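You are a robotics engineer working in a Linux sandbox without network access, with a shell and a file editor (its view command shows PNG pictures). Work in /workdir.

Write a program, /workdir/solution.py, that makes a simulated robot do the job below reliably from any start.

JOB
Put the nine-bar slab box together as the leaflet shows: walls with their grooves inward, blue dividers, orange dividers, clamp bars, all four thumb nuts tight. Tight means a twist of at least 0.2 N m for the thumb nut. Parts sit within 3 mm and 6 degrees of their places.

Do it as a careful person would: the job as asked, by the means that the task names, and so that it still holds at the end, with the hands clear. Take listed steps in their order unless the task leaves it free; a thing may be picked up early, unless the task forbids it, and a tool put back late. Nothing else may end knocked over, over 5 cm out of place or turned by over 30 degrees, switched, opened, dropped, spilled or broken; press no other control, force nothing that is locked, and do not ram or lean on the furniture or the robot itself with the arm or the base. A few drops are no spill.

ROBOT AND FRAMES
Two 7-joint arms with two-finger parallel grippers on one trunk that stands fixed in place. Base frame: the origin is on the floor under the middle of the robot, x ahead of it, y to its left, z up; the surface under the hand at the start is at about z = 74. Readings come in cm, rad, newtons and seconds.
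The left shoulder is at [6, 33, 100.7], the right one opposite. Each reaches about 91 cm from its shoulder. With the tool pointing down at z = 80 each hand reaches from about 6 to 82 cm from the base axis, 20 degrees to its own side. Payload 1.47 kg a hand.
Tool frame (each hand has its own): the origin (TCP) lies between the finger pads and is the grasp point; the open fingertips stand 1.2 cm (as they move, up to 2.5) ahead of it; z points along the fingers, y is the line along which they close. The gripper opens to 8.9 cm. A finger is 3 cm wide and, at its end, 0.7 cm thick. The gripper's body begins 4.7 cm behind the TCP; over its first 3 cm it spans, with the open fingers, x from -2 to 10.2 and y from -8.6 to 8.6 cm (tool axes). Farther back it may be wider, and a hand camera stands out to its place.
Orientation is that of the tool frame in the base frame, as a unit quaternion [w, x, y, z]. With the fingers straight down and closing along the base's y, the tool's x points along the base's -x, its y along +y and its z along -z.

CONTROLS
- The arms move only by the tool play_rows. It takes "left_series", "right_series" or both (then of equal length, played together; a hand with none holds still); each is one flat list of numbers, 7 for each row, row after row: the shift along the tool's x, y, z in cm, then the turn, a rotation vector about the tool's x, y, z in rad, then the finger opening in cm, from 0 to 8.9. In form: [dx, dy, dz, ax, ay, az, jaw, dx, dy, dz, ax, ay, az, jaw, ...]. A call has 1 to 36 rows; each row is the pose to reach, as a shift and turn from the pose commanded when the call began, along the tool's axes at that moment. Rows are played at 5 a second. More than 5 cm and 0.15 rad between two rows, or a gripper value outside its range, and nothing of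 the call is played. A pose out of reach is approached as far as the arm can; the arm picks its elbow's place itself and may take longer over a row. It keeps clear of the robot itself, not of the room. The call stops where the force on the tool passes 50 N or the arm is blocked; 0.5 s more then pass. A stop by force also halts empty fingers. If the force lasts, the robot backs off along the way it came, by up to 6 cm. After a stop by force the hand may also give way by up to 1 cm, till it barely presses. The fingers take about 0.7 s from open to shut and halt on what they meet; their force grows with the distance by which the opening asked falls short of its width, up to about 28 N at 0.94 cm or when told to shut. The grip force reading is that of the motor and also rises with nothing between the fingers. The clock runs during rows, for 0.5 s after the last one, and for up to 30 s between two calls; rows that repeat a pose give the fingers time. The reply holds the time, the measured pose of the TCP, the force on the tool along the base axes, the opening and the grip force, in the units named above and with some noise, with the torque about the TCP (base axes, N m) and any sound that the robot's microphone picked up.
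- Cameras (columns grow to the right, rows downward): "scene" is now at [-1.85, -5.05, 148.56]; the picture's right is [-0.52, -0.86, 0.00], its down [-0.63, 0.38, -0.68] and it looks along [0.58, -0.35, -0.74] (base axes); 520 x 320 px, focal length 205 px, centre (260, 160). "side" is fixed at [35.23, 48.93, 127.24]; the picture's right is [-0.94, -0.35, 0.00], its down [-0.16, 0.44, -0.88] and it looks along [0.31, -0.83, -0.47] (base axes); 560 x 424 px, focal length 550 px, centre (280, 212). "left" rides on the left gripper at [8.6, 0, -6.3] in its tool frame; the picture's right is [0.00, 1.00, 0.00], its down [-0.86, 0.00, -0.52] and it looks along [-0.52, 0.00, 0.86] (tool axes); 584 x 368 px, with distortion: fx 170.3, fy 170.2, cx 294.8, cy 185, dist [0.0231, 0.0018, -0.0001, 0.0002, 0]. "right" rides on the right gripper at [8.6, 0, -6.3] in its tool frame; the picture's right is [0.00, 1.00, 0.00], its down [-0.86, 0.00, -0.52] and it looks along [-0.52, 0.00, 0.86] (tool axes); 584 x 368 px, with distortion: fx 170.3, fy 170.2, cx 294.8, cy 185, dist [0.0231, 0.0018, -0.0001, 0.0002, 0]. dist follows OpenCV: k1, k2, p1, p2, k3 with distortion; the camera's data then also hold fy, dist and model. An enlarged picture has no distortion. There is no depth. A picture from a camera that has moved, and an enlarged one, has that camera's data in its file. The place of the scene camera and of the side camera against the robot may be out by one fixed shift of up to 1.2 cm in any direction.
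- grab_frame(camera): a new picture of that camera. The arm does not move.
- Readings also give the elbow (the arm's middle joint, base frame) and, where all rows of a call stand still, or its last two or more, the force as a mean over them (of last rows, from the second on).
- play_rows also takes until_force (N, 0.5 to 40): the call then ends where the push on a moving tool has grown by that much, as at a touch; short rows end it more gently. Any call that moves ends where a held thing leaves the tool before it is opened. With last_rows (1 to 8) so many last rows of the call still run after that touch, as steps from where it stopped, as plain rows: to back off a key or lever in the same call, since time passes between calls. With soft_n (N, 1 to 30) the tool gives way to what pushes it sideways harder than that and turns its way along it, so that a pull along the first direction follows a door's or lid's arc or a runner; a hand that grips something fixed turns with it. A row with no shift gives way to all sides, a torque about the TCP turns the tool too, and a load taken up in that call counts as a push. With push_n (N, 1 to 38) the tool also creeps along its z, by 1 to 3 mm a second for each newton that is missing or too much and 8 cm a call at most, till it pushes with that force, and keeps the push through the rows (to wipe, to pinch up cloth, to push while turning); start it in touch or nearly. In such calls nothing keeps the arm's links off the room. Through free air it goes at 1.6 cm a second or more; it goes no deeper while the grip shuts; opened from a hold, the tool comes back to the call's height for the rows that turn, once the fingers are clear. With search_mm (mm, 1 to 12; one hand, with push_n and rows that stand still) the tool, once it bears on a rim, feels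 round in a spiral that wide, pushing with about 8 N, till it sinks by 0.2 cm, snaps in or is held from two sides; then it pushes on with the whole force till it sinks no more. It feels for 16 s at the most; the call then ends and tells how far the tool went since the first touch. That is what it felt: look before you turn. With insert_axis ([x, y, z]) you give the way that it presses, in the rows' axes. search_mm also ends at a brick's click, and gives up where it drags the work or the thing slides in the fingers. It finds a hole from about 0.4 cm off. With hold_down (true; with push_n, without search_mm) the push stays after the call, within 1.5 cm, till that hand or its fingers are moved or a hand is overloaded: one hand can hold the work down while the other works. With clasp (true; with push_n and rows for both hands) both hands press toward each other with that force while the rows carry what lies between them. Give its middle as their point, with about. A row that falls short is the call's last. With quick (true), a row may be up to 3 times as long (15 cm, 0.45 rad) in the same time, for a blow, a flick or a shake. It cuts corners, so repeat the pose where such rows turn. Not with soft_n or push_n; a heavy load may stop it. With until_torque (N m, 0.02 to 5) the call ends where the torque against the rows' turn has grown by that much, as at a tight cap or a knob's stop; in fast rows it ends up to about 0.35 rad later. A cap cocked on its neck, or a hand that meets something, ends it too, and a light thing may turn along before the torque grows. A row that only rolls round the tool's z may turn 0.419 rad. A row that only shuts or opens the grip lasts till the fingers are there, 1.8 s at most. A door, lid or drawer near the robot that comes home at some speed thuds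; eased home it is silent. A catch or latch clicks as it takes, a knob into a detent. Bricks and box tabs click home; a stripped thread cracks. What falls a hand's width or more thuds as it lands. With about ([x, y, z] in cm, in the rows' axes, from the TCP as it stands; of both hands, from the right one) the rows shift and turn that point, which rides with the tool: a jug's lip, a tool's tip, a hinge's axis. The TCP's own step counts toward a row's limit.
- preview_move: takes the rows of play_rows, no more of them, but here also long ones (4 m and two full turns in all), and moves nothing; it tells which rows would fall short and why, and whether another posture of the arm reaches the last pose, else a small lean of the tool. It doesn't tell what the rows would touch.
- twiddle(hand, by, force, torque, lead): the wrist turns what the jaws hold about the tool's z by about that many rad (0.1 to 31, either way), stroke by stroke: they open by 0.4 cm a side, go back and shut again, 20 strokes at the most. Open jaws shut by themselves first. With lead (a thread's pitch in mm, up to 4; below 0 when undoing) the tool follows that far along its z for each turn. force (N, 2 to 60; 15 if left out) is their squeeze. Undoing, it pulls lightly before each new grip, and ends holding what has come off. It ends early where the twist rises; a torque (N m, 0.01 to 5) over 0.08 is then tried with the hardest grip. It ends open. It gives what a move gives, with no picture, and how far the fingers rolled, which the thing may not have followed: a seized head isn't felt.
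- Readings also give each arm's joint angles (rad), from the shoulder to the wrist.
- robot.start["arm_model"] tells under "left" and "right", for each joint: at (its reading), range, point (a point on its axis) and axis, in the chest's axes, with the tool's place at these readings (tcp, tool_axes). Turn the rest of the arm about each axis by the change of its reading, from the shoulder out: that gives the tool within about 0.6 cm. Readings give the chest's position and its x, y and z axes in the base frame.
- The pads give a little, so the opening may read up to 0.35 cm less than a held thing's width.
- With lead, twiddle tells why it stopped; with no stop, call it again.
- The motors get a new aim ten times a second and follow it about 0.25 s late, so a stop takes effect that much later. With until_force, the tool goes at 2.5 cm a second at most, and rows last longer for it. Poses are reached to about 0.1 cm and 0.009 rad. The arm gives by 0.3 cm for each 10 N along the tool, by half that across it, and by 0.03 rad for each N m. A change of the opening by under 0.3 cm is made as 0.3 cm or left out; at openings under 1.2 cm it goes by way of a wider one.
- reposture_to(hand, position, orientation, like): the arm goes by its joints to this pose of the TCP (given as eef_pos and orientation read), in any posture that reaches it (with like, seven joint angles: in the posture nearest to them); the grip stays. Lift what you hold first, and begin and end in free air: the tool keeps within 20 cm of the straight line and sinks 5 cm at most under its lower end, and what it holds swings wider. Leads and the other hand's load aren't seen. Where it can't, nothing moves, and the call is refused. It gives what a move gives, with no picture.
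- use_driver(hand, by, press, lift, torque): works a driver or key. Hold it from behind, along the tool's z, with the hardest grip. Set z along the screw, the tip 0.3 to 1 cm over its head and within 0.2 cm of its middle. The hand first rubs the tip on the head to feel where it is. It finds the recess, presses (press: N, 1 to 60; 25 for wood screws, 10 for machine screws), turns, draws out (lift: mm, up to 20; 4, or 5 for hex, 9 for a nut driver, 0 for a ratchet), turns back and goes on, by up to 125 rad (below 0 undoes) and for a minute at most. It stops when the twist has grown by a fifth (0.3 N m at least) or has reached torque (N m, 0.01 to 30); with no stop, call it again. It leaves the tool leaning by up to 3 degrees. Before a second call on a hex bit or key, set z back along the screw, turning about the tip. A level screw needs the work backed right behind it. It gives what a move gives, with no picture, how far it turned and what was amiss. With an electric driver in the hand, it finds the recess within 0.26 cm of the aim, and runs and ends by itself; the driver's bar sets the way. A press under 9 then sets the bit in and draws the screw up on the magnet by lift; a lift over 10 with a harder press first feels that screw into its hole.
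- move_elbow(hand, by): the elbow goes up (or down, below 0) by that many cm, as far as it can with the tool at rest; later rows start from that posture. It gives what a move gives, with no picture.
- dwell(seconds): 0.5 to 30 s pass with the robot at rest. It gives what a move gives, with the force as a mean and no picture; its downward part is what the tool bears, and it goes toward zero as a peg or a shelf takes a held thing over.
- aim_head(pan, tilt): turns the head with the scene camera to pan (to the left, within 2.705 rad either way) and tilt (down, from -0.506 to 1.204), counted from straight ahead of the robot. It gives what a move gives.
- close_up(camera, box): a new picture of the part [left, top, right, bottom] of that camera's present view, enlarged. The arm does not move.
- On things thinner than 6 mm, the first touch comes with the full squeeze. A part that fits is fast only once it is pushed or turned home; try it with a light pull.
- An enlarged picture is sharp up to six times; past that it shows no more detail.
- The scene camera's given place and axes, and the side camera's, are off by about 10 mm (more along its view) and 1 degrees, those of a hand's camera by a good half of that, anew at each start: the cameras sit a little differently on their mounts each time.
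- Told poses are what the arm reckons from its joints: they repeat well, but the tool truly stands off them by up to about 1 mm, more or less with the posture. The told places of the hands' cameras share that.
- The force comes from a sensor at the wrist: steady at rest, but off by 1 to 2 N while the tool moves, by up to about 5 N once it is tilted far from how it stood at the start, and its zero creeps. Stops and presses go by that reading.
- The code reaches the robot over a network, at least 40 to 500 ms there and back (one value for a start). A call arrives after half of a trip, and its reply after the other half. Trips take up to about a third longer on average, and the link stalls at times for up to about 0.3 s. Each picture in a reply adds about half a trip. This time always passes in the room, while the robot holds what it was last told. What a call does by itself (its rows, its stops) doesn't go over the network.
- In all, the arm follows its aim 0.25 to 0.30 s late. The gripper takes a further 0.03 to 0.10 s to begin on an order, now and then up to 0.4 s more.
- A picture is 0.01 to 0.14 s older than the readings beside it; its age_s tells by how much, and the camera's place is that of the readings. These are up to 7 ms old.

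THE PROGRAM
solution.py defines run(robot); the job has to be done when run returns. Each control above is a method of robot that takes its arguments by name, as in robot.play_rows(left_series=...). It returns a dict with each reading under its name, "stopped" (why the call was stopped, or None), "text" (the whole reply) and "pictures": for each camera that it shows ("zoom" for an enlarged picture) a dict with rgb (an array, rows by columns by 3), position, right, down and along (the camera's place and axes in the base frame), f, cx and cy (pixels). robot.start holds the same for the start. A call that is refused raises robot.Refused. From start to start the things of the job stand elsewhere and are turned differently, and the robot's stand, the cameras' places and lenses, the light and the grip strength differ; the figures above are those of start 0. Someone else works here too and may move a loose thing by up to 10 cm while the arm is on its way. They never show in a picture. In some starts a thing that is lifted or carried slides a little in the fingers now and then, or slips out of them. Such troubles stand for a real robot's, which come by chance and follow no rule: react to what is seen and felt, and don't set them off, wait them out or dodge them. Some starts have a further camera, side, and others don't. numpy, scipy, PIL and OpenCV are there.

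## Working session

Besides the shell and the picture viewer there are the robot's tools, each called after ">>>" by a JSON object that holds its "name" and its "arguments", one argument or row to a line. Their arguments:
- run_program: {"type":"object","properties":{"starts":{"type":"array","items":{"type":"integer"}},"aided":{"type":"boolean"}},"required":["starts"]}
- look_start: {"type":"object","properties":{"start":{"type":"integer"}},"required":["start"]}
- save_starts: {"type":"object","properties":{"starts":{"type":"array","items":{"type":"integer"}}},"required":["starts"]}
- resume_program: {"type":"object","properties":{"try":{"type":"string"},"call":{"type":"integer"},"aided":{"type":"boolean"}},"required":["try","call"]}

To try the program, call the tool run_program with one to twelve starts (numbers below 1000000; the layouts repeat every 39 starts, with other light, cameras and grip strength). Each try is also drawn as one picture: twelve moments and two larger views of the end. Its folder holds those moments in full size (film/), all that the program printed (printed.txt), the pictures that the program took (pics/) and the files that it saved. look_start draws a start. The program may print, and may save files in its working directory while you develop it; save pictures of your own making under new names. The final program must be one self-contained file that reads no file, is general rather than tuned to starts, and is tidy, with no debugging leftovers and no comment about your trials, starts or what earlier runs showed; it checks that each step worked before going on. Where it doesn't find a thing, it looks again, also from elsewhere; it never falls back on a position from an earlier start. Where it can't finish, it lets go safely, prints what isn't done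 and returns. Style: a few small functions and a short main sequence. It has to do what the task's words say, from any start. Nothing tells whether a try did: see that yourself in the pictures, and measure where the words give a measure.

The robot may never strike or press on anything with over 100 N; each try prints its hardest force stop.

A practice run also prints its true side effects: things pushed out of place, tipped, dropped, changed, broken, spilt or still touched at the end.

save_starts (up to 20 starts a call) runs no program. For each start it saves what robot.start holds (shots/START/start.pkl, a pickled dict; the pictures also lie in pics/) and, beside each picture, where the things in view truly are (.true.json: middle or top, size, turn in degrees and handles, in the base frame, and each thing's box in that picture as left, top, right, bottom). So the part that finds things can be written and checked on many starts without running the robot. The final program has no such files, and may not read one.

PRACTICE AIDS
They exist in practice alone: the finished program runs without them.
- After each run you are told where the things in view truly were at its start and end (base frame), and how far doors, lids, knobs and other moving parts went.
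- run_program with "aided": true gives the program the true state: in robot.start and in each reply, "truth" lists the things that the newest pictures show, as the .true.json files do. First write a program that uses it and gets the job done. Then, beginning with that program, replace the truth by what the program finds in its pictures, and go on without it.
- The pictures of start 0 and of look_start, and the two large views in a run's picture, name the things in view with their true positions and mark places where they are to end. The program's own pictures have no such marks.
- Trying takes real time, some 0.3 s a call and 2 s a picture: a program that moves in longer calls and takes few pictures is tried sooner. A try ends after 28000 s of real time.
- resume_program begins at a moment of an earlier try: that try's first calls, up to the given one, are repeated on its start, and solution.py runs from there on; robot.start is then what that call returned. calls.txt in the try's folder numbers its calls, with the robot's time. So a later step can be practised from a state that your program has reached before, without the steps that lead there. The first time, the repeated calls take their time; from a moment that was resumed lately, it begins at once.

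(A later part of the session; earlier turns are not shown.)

```bash
cd /workdir && ls -la . dev runs | head -120 && cat dev/sol.py
```

```text
.:
total 32
drwxr-xr-x  7 agent agent 4096 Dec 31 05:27 .
drwxr-xr-x 22 root  root  4096 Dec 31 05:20 ..
drwxr-xr-x  3 agent agent 4096 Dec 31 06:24 dev
drwxr-xr-x  2 agent agent 4096 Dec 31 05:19 pics
drwxr-xr-x 26 agent agent 4096 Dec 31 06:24 runs
drwxr-xr-x 42 agent agent 4096 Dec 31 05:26 shots
-rw-r--r--  1 agent agent 1017 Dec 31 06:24 solution.py
drwxr-xr-x  3 agent agent 4096 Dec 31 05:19 start0

dev:
total 120
drwxr-xr-x 3 agent agent  4096 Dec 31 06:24 .
drwxr-xr-x 7 agent agent  4096 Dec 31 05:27 ..
drwxr-xr-x 2 agent agent  4096 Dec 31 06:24 __pycache__
-rw-r--r-- 1 agent agent   757 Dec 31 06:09 an1.py
-rw-r--r-- 1 agent agent  1494 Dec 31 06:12 an2.py
-rw-r--r-- 1 agent agent  1007 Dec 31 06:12 an3.py
-rw-r--r-- 1 agent agent  9675 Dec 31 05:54 base1.py
-rw-r--r-- 1 agent agent   775 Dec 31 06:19 data.py
-rw-r--r-- 1 agent agent  1948 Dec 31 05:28 kin.py
-rw-r--r-- 1 agent agent  3576 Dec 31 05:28 lib0.py
-rw-r--r-- 1 agent agent   628 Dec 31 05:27 mont.py
-rw-r--r-- 1 agent agent  2066 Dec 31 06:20 mounts.pkl
-rw-r--r-- 1 agent agent   730 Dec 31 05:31 pic.py
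-rw-r--r-- 1 agent agent   460 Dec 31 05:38 short.py
-rw-r--r-- 1 agent agent 12081 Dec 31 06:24 sol.py
-rw-r--r-- 1 agent agent  2256 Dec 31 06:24 spy.py
-rw-r--r-- 1 agent agent   622 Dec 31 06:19 t1.py
-rw-r--r-- 1 agent agent  3060 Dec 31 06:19 t2.py
-rw-r--r-- 1 agent agent   538 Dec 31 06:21 t3.py
-rw-r--r-- 1 agent agent  2232 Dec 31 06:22 t4.py
-rw-r--r-- 1 agent agent   453 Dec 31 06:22 t5.py
-rw-r--r-- 1 agent agent   765 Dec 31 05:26 truths.py
-rw-r--r-- 1 agent agent 10180 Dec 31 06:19 v.py
-rw-r--r-- 1 agent agent  2144 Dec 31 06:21 vt.py

runs:
total 104
drwxr-xr-x 26 agent agent 4096 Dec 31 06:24 .
drwxr-xr-x  7 agent agent 4096 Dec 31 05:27 ..
drwxr-xr-x  4 agent agent 4096 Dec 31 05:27 003_start0
drwxr-xr-x  4 agent agent 4096 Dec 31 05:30 004_start0
drwxr-xr-x  4 agent agent 4096 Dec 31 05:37 005_start0
drwxr-xr-x  4 agent agent 4096 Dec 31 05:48 006_start0
drwxr-xr-x  3 agent agent 4096 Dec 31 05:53 007_start0
drwxr-xr-x  4 agent agent 4096 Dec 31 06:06 008_start0
drwxr-xr-x  4 agent agent 4096 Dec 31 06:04 008_start10
drwxr-xr-x  4 agent agent 4096 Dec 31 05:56 008_start11
drwxr-xr-x  4 agent agent 4096 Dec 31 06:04 008_start12
drwxr-xr-x  4 agent agent 4096 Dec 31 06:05 008_start2
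drwxr-xr-x  4 agent agent 4096 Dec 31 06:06 008_start25
drwxr-xr-x  4 agent agent 4096 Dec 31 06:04 008_start3
drwxr-xr-x  4 agent agent 4096 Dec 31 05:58 008_start4
drwxr-xr-x  4 agent agent 4096 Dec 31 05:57 008_start5
drwxr-xr-x  4 agent agent 4096 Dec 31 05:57 008_start6
drwxr-xr-x  4 agent agent 4096 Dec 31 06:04 008_start8
drwxr-xr-x  4 agent agent 4096 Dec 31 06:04 008_start9
drwxr-xr-x  4 agent agent 4096 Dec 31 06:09 009_start4
drwxr-xr-x  4 agent agent 4096 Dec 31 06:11 010_start4
drwxr-xr-x  4 agent agent 4096 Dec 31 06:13 011_start4
drwxr-xr-x  4 agent agent 4096 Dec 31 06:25 012_start0
drwxr-xr-x  4 agent agent 4096 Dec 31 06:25 012_start1
drwxr-xr-x  4 agent agent 4096 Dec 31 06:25 012_start25
drwxr-xr-x  4 agent agent 4096 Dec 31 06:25 012_start27
"""Puts the nine-bar slab box together. Lengths are in cm; poses are 4 x 4 matrices in the base frame."""
from itertools import combinations, product

import cv2
import numpy as np
from numpy.linalg import inv, norm
from scipy.ndimage import center_of_mass
from scipy.optimize import least_squares
from scipy.spatial.transform import Rotation

TABLE = 74.0
CRUISE = TABLE + 15.5
QUARTER = np.pi / 2
CORNERS = [(1, -1), (1, 1), (-1, -1), (-1, 1)]


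class Stuck(Exception):
    """A step could not be done."""


class Dropped(Exception):
    """The fingers no longer hold their part."""


# ---------------------------------------------------------------- geometry

def frame(x=0, y=0, z=0, yaw=0, pitch=0, roll=0):
    pose = np.eye(4)
    pose[:3, :3] = Rotation.from_euler("ZYX", [yaw, pitch, roll]).as_matrix()
    pose[:3, 3] = x, y, z
    return pose


def from_axes(axes, origin):
    return np.vstack([np.transpose([*axes, origin]), [0, 0, 0, 1]])


def coords(pose):
    return np.r_[pose[:3, 3], Rotation.from_matrix(pose[:3, :3]).as_euler("ZYX")]


def downward(x=0, y=0, z=0, yaw=0, lean=0):
    """A tool pose with the fingers down, the camera on the side `yaw`, leaning out toward that side."""
    return frame(x, y, z, yaw, -lean, np.pi)


def at_height(pose, z):
    return frame(z=z - pose[2, 3]) @ pose


def apply(pose, points):
    return np.asarray(points) @ pose[:3, :3].T + pose[:3, 3]


def wrap(angle):
    return (angle + np.pi) % (2 * np.pi) - np.pi


def level_grid(x0, x1, y0, y1, z, step):
    return np.stack(np.broadcast_arrays(np.arange(x0, x1, step)[:, None], np.arange(y0, y1, step), z), -1)


def as_blocks(rows):
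    """Rows (x0, x1, y0, y1, z0, z1) as an array of lower and upper bounds."""
    return np.sort(np.reshape([row[:6] for row in rows], (-1, 3, 2)))


def hidden(eye, points, pose, blocks):
    """Which points the blocks at that pose hide from the eye."""
    eye, points = apply(inv(pose), eye), apply(inv(pose), points)
    reach = (blocks - eye[:, None]) / (points - eye + 1e-9)[:, None, :, None]
    enter, leave = reach.min(3).max(2), reach.max(3).min(2)
    return ((enter < leave) & (enter < 0.985) & (leave > 0)).any(1)


def clearance(points, pose, blocks):
    """The least distance from the points to the blocks at that pose."""
    points = apply(inv(pose), points)[:, None]
    return norm(points - points.clip(blocks[..., 0], blocks[..., 1]), axis=2).min(initial=99)


def gripper_blocks(gap):
    half = gap / 2 + 0.03
    return as_blocks([(x0, x1, side * y0, side * y1, z0, z1) for side in (1, -1) for x0, x1, y0, y1, z0, z1 in (
        (-1.1, 1.1, half, half + 0.8, -2, 2.6), (-1.6, 1.6, half, half + 1.7, -2.2, 0.5),
        (-1.6, 1.9, half / 2 + 0.3, half + 2.8, -4.7, -2.2), (-4, 3.9, 0, 6.5, -12, -4.7))])


# ---------------------------------------------------------------- seeing

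class View:
    """A hand camera's picture with the tool pose it was taken from."""

    def __init__(self, picture, tool, gap, mount):
        self.image = np.float32(picture["rgb"])
        self.focal = picture["f"], picture.get("fy", picture["f"])
        self.centre = picture["cx"] - 0.5, picture["cy"] - 0.5
        self.dist = picture.get("dist", [0] * 4)[:4]
        self.tool, self.mount, self.gripper = tool, mount, gripper_blocks(gap)

    @property
    def pose(self):
        return self.tool @ self.mount

    def project(self, points):
        local = apply(inv(self.pose), points)
        flat = local[..., :2] / np.maximum(local[..., 2:], 0.1)
        k1, k2, p1, p2 = self.dist
        r2 = (flat ** 2).sum(-1, keepdims=True)
        return (flat * (1 + r2 * (k1 + r2 * k2) + 2 * flat @ [[p2], [p1]]) + r2 * [p2, p1]) * self.focal + self.centre

    def sees(self, points, things=()):
        pixels = self.project(points)
        seen = np.all((pixels > 3) & (pixels < np.array(self.image.shape[1::-1]) - 4), -1)
        for pose, blocks in [(self.tool, self.gripper)] + [(thing.pose, thing.kind.blocks) for thing in things]:
            seen[seen] = ~hidden(self.pose[:3, 3], points[seen], pose, blocks)
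        return seen

    def sample(self, pixels):
        return cv2.remap(self.image, np.float32(pixels), None, cv2.INTER_CUBIC, borderMode=cv2.BORDER_REPLICATE)

    def plan(self, grid):
        """The picture laid flat on a level grid of points, and where that is valid."""
        coarse = grid[::4, ::4]
        rays = coarse - self.pose[:3, 3]
        valid = self.sees(coarse) & (norm(rays[..., :2], axis=2) < -1.5 * rays[..., 2])
        return self.sample(self.project(grid)).clip(0), cv2.resize(np.float32(valid), grid.shape[1::-1]) > 0.99


def grain_matches(views, search):
    """Pairs of (tool pose, camera ray) that show the same patch of the table's grain."""
    step, half = 0.15, 16
    grid, edge = level_grid(22, 86, -80, 20, TABLE, step), half + search
    plans = []
    for view in views:
        image, valid = view.plan(grid)
        grey = np.log(image.mean(2) + 20)
        grain = np.tanh(8 * (cv2.GaussianBlur(grey, None, 1) - cv2.GaussianBlur(grey, None, 4)))
        plans.append((view, grain * valid, cv2.erode(np.uint8(valid), np.ones((2 * half, 2 * half)))))
    for (one, grain1, valid1), (two, grain2, valid2) in combinations(plans, 2):
        for i, j in 24 * np.argwhere((valid1 & valid2)[edge:-edge:24, edge:-edge:24]) + edge:
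            score = cv2.matchTemplate(grain2[i - edge:i + edge, j - edge:j + edge],
                                      grain1[i - half:i + half, j - half:j + half], cv2.TM_CCOEFF_NORMED)
            if score.max() > 0.6:
                shift = step * (np.array(center_of_mass((score / score.max() - 0.75).clip(0))) - search)
                yield ((one.tool, two.tool),
                       (apply(inv(one.pose), grid[i, j]), apply(inv(two.pose), grid[i, j] + [*shift, 0])))


def calibrate(views):
    """Finds how the camera really sits on the hand, by making the table's grain agree between the views."""
    def misfit(error):
        poses = tools @ mount @ frame(*error)
        ways = np.einsum("...ij,...j", poses[..., :3, :3], rays)
        spots = poses[..., :2, 3] + ways[..., :2] * ((TABLE - poses[..., 2, 3]) / ways[..., 2])[..., None]
        return (spots[:, 0] - spots[:, 1]).ravel()

    mount = views[0].mount
    for search in (30, 8, 3):
        matches = list(grain_matches(views, search))
        if len(matches) < 50:
            raise Stuck("the table's grain can't be made out")
        tools, rays = map(np.array, zip(*matches))
        mount[:] = mount @ frame(*least_squares(misfit, np.zeros(6), loss="cauchy", f_scale=0.02 * search, x_scale="jac").x)


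# ---------------------------------------------------------------- moving

class Arm:
    """One arm; `aim` is its commanded tool pose."""

    def __init__(self, robot, hand, swivel):
        start = robot.start
        self.robot, self.hand, self.swivel, self.reply = robot, hand, swivel, start
        self.model = start["arm_model"][hand]
        self.chest = from_axes(start["chest axes"], start["chest position"])
        self.shoulder = apply(self.chest, self.model["point"][1])
        self.aim, self.jaw, self.holding = self.pose, 8.9, False
        camera = start["pictures"][hand]
        self.mount = inv(self.pose) @ from_axes([camera[key] for key in ("right", "down", "along")], camera["position"])

    def reading(self, name):
        return np.array(self.reply[f"{self.hand}_{name}"])

    @property
    def pose(self):
        turn = Rotation.from_quat(np.roll(self.reading("orientation"), -1))
        return from_axes(turn.as_matrix().T, self.reading("eef_pos"))

    @property
    def gap(self):
        return float(self.reading("finger_gap"))

    def call(self, control, **arguments):
        self.reply = getattr(self.robot, control)(**arguments)
        stopped = self.reply["stopped"]
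        if stopped and "measured" in stopped or "out of reach" in self.reply["text"]:
            self.aim = self.pose
        if self.holding and self.gap < 0.12:
            self.holding = False
            raise Dropped
        return stopped

    def forward(self, angles):
        """The tool pose and the joints' places at these joint angles."""
        pose, places = self.chest, []
        for point, axis, turn in zip(self.model["point"], self.model["axis"], angles - self.model["at"]):
            places.append(apply(pose, point))
            spin = cv2.Rodrigues(np.multiply(axis, turn / norm(axis)))[0]
            pose = pose @ from_axes(spin.T, point - spin @ point)
        return pose @ from_axes(self.model["tool_axes"], self.model["tcp"]), np.array(places)

    def posture(self, pose):
        """Joint angles for a tool pose, with the elbow up and swung toward the trunk, away from the furniture."""
        def misfit(angles):
            tool, places = self.forward(angles)
            elbow, wrist = places[[3, 5]] - self.shoulder
            left = np.cross([0, 0, 1], wrist)
            swivel = np.arctan2(elbow @ left, elbow @ np.cross(wrist, left) / norm(wrist))
            return np.r_[((tool - pose)[:3] * [20, 20, 20, 1]).ravel(), 5 * (swivel - self.swivel)]

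        x, y = pose[:2, 3] - self.shoulder[:2]
        bearing, swing = np.arctan2(y, x), self.swivel * np.interp(np.hypot(x, y), [30, 65], [4.5, 1.5])
        sense = np.sign(self.model["axis"][0][2]) ** np.arange(1, 8)
        guess = sense * [bearing + swing, 0.6, -swing, 1.8, self.swivel, 1, bearing - coords(pose)[3]]
        return wrap(least_squares(misfit, guess, max_nfev=30).x)

    def reaches(self, pose):
        axis = pose[:3, 2]
        wrist = pose[:3, 3] - 24.7 * axis - self.shoulder
        return np.hypot(norm(np.cross(wrist, axis)) - 7.6, wrist @ axis) < 63.6

    def travel(self, goal):
        """Goes through free air by the joints, in stages short enough that a load neither dips nor swings wide."""
        start = self.reading("joint angles")
        angles = self.posture(goal)
        halfway, middle = self.forward((start + angles) / 2)[0], (coords(self.aim) + coords(goal)) / 2
        straight = downward(*middle[:3], coords(halfway)[3], -middle[4])
        stray = apply(halfway, [(10, 0, 4), (-10, 0, 4)]) - apply(straight, [(10, 0, 4), (-10, 0, 4)])
        low = middle[2] + stray[:, 2].min() < min(middle[2], CRUISE) - 0.8
        if (low or norm(stray[:, :2], axis=1).max() > 5) and norm((goal - self.aim)[:3] * [10, 10, 10, 1]) > 8:
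            self.travel(straight)
            return self.travel(goal)
        self.aim = goal
        if self.call("reposture_to", hand=self.hand, position=goal[:3, 3].tolist(), like=angles.tolist(),
                     orientation=np.roll(Rotation.from_matrix(goal[:3, :3]).as_quat(), 1).tolist()):
            raise Stuck("the arm met something on its way")

    def move(self, goal, step=4.0, **limits):
        """Goes straight to a nearby pose; tells why it was stopped, if it was."""
        start, change = self.aim, inv(self.aim) @ goal
        row = np.r_[change[:3, 3], Rotation.from_matrix(change[:3, :3]).as_rotvec()]
        count = min(int(max(norm(row[:3]) / step, norm(row[3:]) / 0.14)) + 1, 36)
        self.aim = goal
        stopped = self.play(np.linspace(0, row, count + 1)[1:], **limits)
        if stopped and "line" in stopped:
            way = (goal - start)[:3, 3]
            self.aim = frame(*way * ((self.pose - goal)[:3, 3] @ way) / (way @ way + 1e-9)) @ goal
        return stopped

    def play(self, rows, **limits):
        series = [float(value) for row in rows for value in (*row, self.jaw)]
        return self.call("play_rows", **{f"{self.hand}_series": series}, **limits)

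    def grip(self, jaw):
        self.jaw, self.holding = jaw, False
        self.play([np.zeros(6)])

    def look(self, box=None):
        self.call("dwell", seconds=0.5)
        if box is None:
            picture = self.robot.grab_frame(camera=self.hand)["pictures"][self.hand]
        else:
            picture = self.robot.close_up(camera=self.hand, box=box)["pictures"]["zoom"]
        return View(picture, self.pose, self.gap, self.mount)
```

```bash
cd /workdir && cat dev/v.py && cat dev/spy.py && cat solution.py
```

```text
from itertools import combinations
import cv2
import numpy as np
from numpy.linalg import inv, norm
from scipy.ndimage import center_of_mass
from scipy.optimize import least_squares
from scipy.spatial.transform import Rotation

TABLE = 74.0
CORNERS = [(1, 1), (1, -1), (-1, 1), (-1, -1)]


def frame(x=0, y=0, z=0, yaw=0, pitch=0, roll=0):
    pose = np.eye(4)
    pose[:3, :3] = Rotation.from_euler("ZYX", [yaw, pitch, roll]).as_matrix()
    pose[:3, 3] = x, y, z
    return pose


def coords(pose):
    return np.r_[pose[:3, 3], Rotation.from_matrix(pose[:3, :3]).as_euler("ZYX")]


def apply(pose, points):
    return np.asarray(points) @ pose[:3, :3].T + pose[:3, 3]


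class Shape:
    """Blocks (x0, x1, y0, y1, z0, z1) and circles (x, y, z, radius), with their top outlines cut in short strokes."""

    def __init__(self, blocks, circles=(), outlined=True):
        self.blocks = np.sort(np.reshape(blocks, (-1, 3, 2)))
        lines = []
        for (x0, x1), (y0, y1), (_, z) in self.blocks if outlined else ():
            ring = np.array([(x0, y0, z), (x1, y0, z), (x1, y1, z), (x0, y1, z), (x0, y0, z)])
            lines += [np.linspace(a, b, int(norm(b - a) / 0.5) + 3) for a, b in zip(ring, ring[1:])]
        for x, y, z, radius in circles:
            turn = np.linspace(0, 2 * np.pi, int(9 + 20 * radius))
            lines.append(np.c_[x + radius * np.cos(turn), y + radius * np.sin(turn), z + 0 * turn])
        self.strokes = np.concatenate([np.stack([line[:-1], line[1:]], 1) for line in lines])


def wall(half, groove):
    spans = ((0.5 - half, -groove - 0.2), (0.2 - groove, groove - 0.2), (groove + 0.2, half - 0.5))
    return Shape([(-half, half, 0, 0.6, -2.5, 2.5)] + [(*span, -0.6, 0, -2.5, 2.5) for span in spans])


SHAPES = {
    "base": Shape([(-11.7, 11.7, -9.6, 9.6, 0, 1.2)] + [(9.3 * i, 11.5 * i, 7.2 * j, 9.4 * j, 1.2, 6.2) for i, j in CORNERS]),
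    "long wall": wall(9.75, 3.15),
    "short wall": wall(7.65, 2.45),
    "blue divider": Shape([(*span, -0.15, 0.15, -2.45, 2.45) for span in ((-9.8, -3.4), (-2.9, 2.9), (3.4, 9.8))]),
    "orange divider": Shape([(-7.7, 7.7, -0.15, 0.15, -2.45, 2.45)]),
    "clamp bar": Shape([(-11.7, 11.7, -1.1, 1.1, -0.5, 0.5)], [(10.6, 0, 0.5, 0.4), (-10.6, 0, 0.5, 0.4)]),
    "thumb nut": Shape([(-1.3, 1.3, -1.3, 1.3, -0.6, 0.6)], [(0, 0, 0.6, 1.25), (0, 0, 0.6, 0.33)], outlined=False),
}


class Thing:
    def __init__(self, name, pose):
        self.name, self.pose, self.shape = name, pose, SHAPES[name]


def hidden(eye, points, pose, blocks):
    """Which points the blocks at that pose hide from the eye."""
    eye, points = apply(inv(pose), eye), apply(inv(pose), points)
    reach = (blocks - eye[:, None]) / (points - eye + 1e-9)[:, None, :, None]
    enter, leave = reach.min(3).max(2), reach.max(3).min(2)
    return ((enter < leave) & (enter < 0.985) & (leave > 0)).any(1)


class View:
    def __init__(self, picture, tool, gap, mount):
        self.image = np.float32(picture["rgb"])
        self.focal = picture["f"], picture.get("fy", picture["f"])
        self.centre = picture["cx"] - HALF, picture["cy"] - HALF
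        self.dist = picture.get("dist", [0] * 4)[:4]
        self.tool, self.mount = tool, mount
        self.gripper = np.sort(np.reshape([block for s in (1, -1) for block in (
            (-1.1, 1.1, s * (gap / 2 + 0.03), s * (gap / 2 + 0.9), -2, 2.6),
            (-1.6, 1.6, s * (gap / 2 + 0.03), s * (gap / 2 + 1.7), -2.2, 0.5),
            (-1.6, 1.9, s * (gap / 4 + 0.3), s * (gap / 2 + 2.8), -4, -2.2),
            (-1.6, 1.9, s * 0.7, s * 5, -6, -3.6),
            (-4, 3, 0, s * 7, -12, -6.2))], (-1, 3, 2)))

    @property
    def pose(self):
        return self.tool @ self.mount

    def project(self, points, nudge=np.eye(4)):
        local = apply(inv(self.pose @ nudge), points)
        flat = local[..., :2] / np.maximum(local[..., 2:], 0.1)
        k1, k2, p1, p2 = self.dist
        r2 = (flat ** 2).sum(-1, keepdims=True)
        return (flat * (1 + r2 * (k1 + r2 * k2) + 2 * flat @ [[p2], [p1]]) + r2 * [p2, p1]) * self.focal + self.centre

    def sees(self, points, things=()):
        pixels = self.project(points)
        seen = np.all((pixels > 3) & (pixels < np.array(self.image.shape[1::-1]) - 4), -1)
        for pose, blocks in [(self.tool, self.gripper)] + [(t.pose, t.shape.blocks) for t in things]:
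            seen[seen] = ~hidden(self.pose[:3, 3], points[seen], pose, blocks)
        return seen

    def sample(self, pixels):
        return cv2.remap(self.image, np.float32(pixels), None, cv2.INTER_CUBIC, borderMode=cv2.BORDER_REPLICATE)

    def plan(self, grid):
        """The picture laid flat on a level grid of points, and where that is valid."""
        coarse = grid[::4, ::4]
        rays = coarse - self.pose[:3, 3]
        valid = self.sees(coarse) & (norm(rays[..., :2], axis=2) < -1.5 * rays[..., 2])
        return self.sample(self.project(grid)), cv2.resize(np.float32(valid), grid.shape[1::-1]) > 0.99

HALF = 0.5


def level_grid(x0, x1, y0, y1, z, step):
    return np.stack(np.broadcast_arrays(np.arange(x0, x1, step)[:, None], np.arange(y0, y1, step), z), -1)


def calibrate(views, debug=None):
    """Finds how the camera really sits on the hand, by making the table's grain agree between the views."""
    mount, half = views[0].mount, 16
    grid = level_grid(22, 86, -80, 20, TABLE, 0.15)
    for search in (26, 8, 3):
        plans, matches = [], []
        for view in views:
            image, valid = view.plan(grid)
            grey = np.log(image.mean(2).clip(0) + 20)
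            grain = np.tanh(8 * (cv2.GaussianBlur(grey, None, 1) - cv2.GaussianBlur(grey, None, 4)))
            plans.append((view, grain * valid, cv2.erode(np.uint8(valid), np.ones((2 * half, 2 * half)))))
        edge = half + search
        for (one, grain1, valid1), (two, grain2, valid2) in combinations(plans, 2):
            for i, j in 24 * np.argwhere((valid1 & valid2)[edge:-edge:24, edge:-edge:24]) + edge:
                score = cv2.matchTemplate(grain2[i - edge:i + edge, j - edge:j + edge],
                                          grain1[i - half:i + half, j - half:j + half], cv2.TM_CCOEFF_NORMED)
                if score.max() > 0.6:
                    shift = 0.15 * (np.array(center_of_mass((score / score.max() - 0.75).clip(0))) - search)
                    matches.append([(view.tool, apply(inv(view.pose), point)) for view, point in
                                    ((one, grid[i, j]), (two, grid[i, j] + [*shift, 0]))])
        told, rays = (np.array([[end[k] for end in match] for match in matches]) for k in (0, 1))

        def misfit(error):
            poses = told @ frame(*error)
            ways = np.einsum("...ij,...j", poses[..., :3, :3], rays)
            spots = poses[..., :2, 3] + ways[..., :2] * ((TABLE - poses[..., 2, 3]) / ways[..., 2])[..., None]
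            return (spots[:, 0] - spots[:, 1]).ravel()

        result = least_squares(misfit, coords(mount), loss="cauchy", f_scale=0.02 * search, x_scale="jac")
        mount[:] = frame(*result.x)
        if debug is not None: debug.append((len(matches), np.mean(abs(result.fun) < 0.15), np.median(abs(result.fun))))


def edges_near(view, strokes, anchor, reach):
    """For each stroke: the picture's edges across it (offsets, contrasts), its scale and how it moves with 12 unknowns."""
    ends = view.project(strokes)
    along = ends[:, 1] - ends[:, 0]
    normal = along[:, ::-1] * [1, -1] / norm(along, axis=1)[:, None]
    middle = strokes.mean(1)
    moved = [view.project(apply(anchor @ frame(*d) @ inv(anchor), middle)) for d in 1e-4 * np.eye(6)]
    moved += [view.project(middle, frame(*d)) for d in 1e-4 * np.eye(6)]
    slope = ((moved - view.project(middle)) * normal).sum(2).T / 1e-4
    scale = norm(slope[:, :3], axis=1)
    width = int(min(2.5 * reach * scale.max(), 60)) + 4
    steps = np.arange(-width, width + 1.0)
    across = ends[:, :1] + steps[:, None] * normal[:, None]
    profile = np.mean([view.sample(across + part * along[:, None]) for part in (0.2, 0.4, 0.6, 0.8)], 0)
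    rise = norm(profile[:, 2:] - profile[:, :-2], axis=2)
    a, b, c = rise[:, :-2], rise[:, 1:-1], rise[:, 2:]
    offsets = steps[2:-2] + np.clip(0.5 * (c - a) / np.maximum(2 * b - a - c, 1e-6), -1, 1)
    contrast = ((b > a) & (b >= c)) * b / (norm(profile[:, 2:-2], axis=2) + 60)
    return offsets, contrast, scale, slope


def fit(views, things, slack, others=(), mount_slack=(0,) * 6, reach=None, debug=None):
    """Moves the things, as one body, onto their edges in the views. Returns the share of edges found."""
    slack = np.r_[slack, mount_slack] + 1e-7
    reach = reach or max(slack[[0, 1, 2, 6, 7, 8]])
    total = np.zeros(12)
    for wide in (reach, min(reach, 0.1)):
        anchor = things[0].pose
        strokes = np.concatenate([apply(t.pose, t.shape.strokes) for t in things])
        seen = [(view, strokes[view.sees(strokes.mean(1), [*things, *others])]) for view in views]
        found = [edges_near(view, part, anchor, wide) for view, part in seen if len(part) > 5]
        if not found:
            return 0.0
        step = np.zeros(12)
        for spread in np.geomspace(wide, 0.02, 14):
            matrix, vector, shares = np.diag(slack ** -2), -total * slack ** -2, []
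            for offsets, contrast, scale, slope in found:
                sigma = np.hypot(spread * scale, 0.6)
                weight = contrast ** POW * np.exp(-0.5 * ((offsets - (slope @ step)[:, None]) / sigma[:, None]) ** 2)
                weight /= weight.sum(1, keepdims=True) + TAU ** POW
                shares.append(weight.sum(1))
                matrix += slope.T @ (slope * (shares[-1] / sigma ** 2)[:, None])
                vector += slope.T @ ((weight * offsets).sum(1) / sigma ** 2)
            step = np.linalg.solve(matrix, vector)
        total += step
        for thing in things:
            thing.pose = anchor @ frame(*step[:6]) @ inv(anchor) @ thing.pose
        views[0].mount[:] = views[0].mount @ frame(*step[6:])
    if debug is not None: debug[:] = [(v, p, s) for (v, p), s in zip([x for x in seen if len(x[1]) > 5], shares)]
    return np.concatenate(shares).mean()

POW, TAU = 2, 0.12
"""dev only: wraps the robot, logs every call and keeps the replies for replay"""
import numpy as np, pickle, time, sys, traceback
from scipy.spatial.transform import Rotation
np.set_printoptions(precision=2,suppress=True,linewidth=220)
class Spy:
    def __init__(s,robot):
        s.robot=robot; s.start=robot.start; s.Refused=robot.Refused; s.f=open('log.txt','w'); s.rec=open('replies.pkl','wb'); s.n=0; s.t0=time.time(); s.truth=robot.start.get('truth',[]); s.keep('start',{},robot.start)
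    def keep(s,name,kw,r):
        r=dict(r); r['pictures']={k:{a:b for a,b in p.items() if a!='rgb'} for k,p in r.get('pictures',{}).items()}
        pickle.dump((name,kw,r),s.rec); s.rec.flush()
    def say(s,*a): print(*a,file=s.f,flush=True)
    def __getattr__(s,name):
        def call(**kw):
            try: r=getattr(s.robot,name)(**kw)
            except s.Refused as e: s.say('REFUSED',name,e,{k:v for k,v in kw.items() if 'series' not in k}); s.keep(name,kw,{'refused':str(e)}); raise
            s.n+=1; s.keep(name,kw,r); s.truth=r.get('truth',s.truth); s.say(line(s.n,name,kw,r),'rt=%d'%(time.time()-s.t0)); return r
        return call
def line(n,name,kw,r):
    h='left' if 'left_series' in kw or kw.get('hand')=='left' else 'right'
    if h+'_eef_pos' not in r: return f'{n} {name}'
    a=Rotation.from_quat(r[h+'_orientation'],scalar_first=True).as_euler('ZYX',degrees=True)
    extra=[x[:110] for x in r['text'].split('\n') if not x.startswith(('left_','right_','chest','head','clock','right joints','left joints','stops so','hardest','truth'))]
    return f"{n} {name[:5]} t={r['clock']} p={r[h+'_eef_pos']} a={a[0]:.1f},{-a[1]:.1f},{a[2]%360-180:.1f} F={r[h+'_ft_force']} T={r[h+'_ft_torque']} g={r[h+'_finger_gap']} ".replace(', ',',')+' | '.join(extra)
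def load(d):
    import glob,cv2
    out=[]
    with open(f'/workdir/runs/{d}/replies.pkl','rb') as f:
        while True:
            try: out.append(pickle.load(f))
            except (EOFError,pickle.UnpicklingError): break
    fs=iter(sorted([f for f in glob.glob(f'/workdir/runs/{d}/pics/*.png') if '/000_' not in f],key=lambda f:int(f.split('/')[-1].split('_')[0])))
    for name,kw,r in out[1:]:
        for p in r.get('pictures',{}).values(): p['file']=next(fs)
    return out
import sys; sys.path.insert(0,'/workdir/dev')
from sol import *
from spy import Spy
def run(robot):
    robot=Spy(robot); R=Arm(robot,'right',0.42); L=Arm(robot,'left',0)
    L.travel(downward(42,40,108,2.2 if L.reading('joint angles')[6]>0 else -2.2)); R.grip(0)
    R.move(downward(44,-24,104,-2.6))
    seen=[]
    for x,y,yaw in ((46,-14,-1),(61,-10,-1),(64,-50,-1),(48,-48,-1),(48,-48,1),(64,-50,1),(61,-10,1),(46,-14,1)):
        R.travel(downward(x,y,104,yaw*QUARTER)); R.look(); seen+=robot.truth
    b=[t for t in seen if t['name']=='slab box base'][0]['centre']
    R.travel(downward(b[0]-6,b[1]+3,93,QUARTER)); R.look()
    R.travel(downward(b[0]-1,b[1],93,0,0.2)); R.look()
    for name,f in (('long wall',max),('orange divider',max),('blue divider',min),('short wall',min)):
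        c=f([t['centre'] for t in seen if t['name']==name],key=lambda c:c[1])
        for dy in (-4,4): R.travel(downward(c[0]-1,c[1]+dy,CRUISE,0,0.2)); R.look()
    R.travel(downward(40,-20,110,0)); robot.aim_head(pan=2,tilt=0)
```

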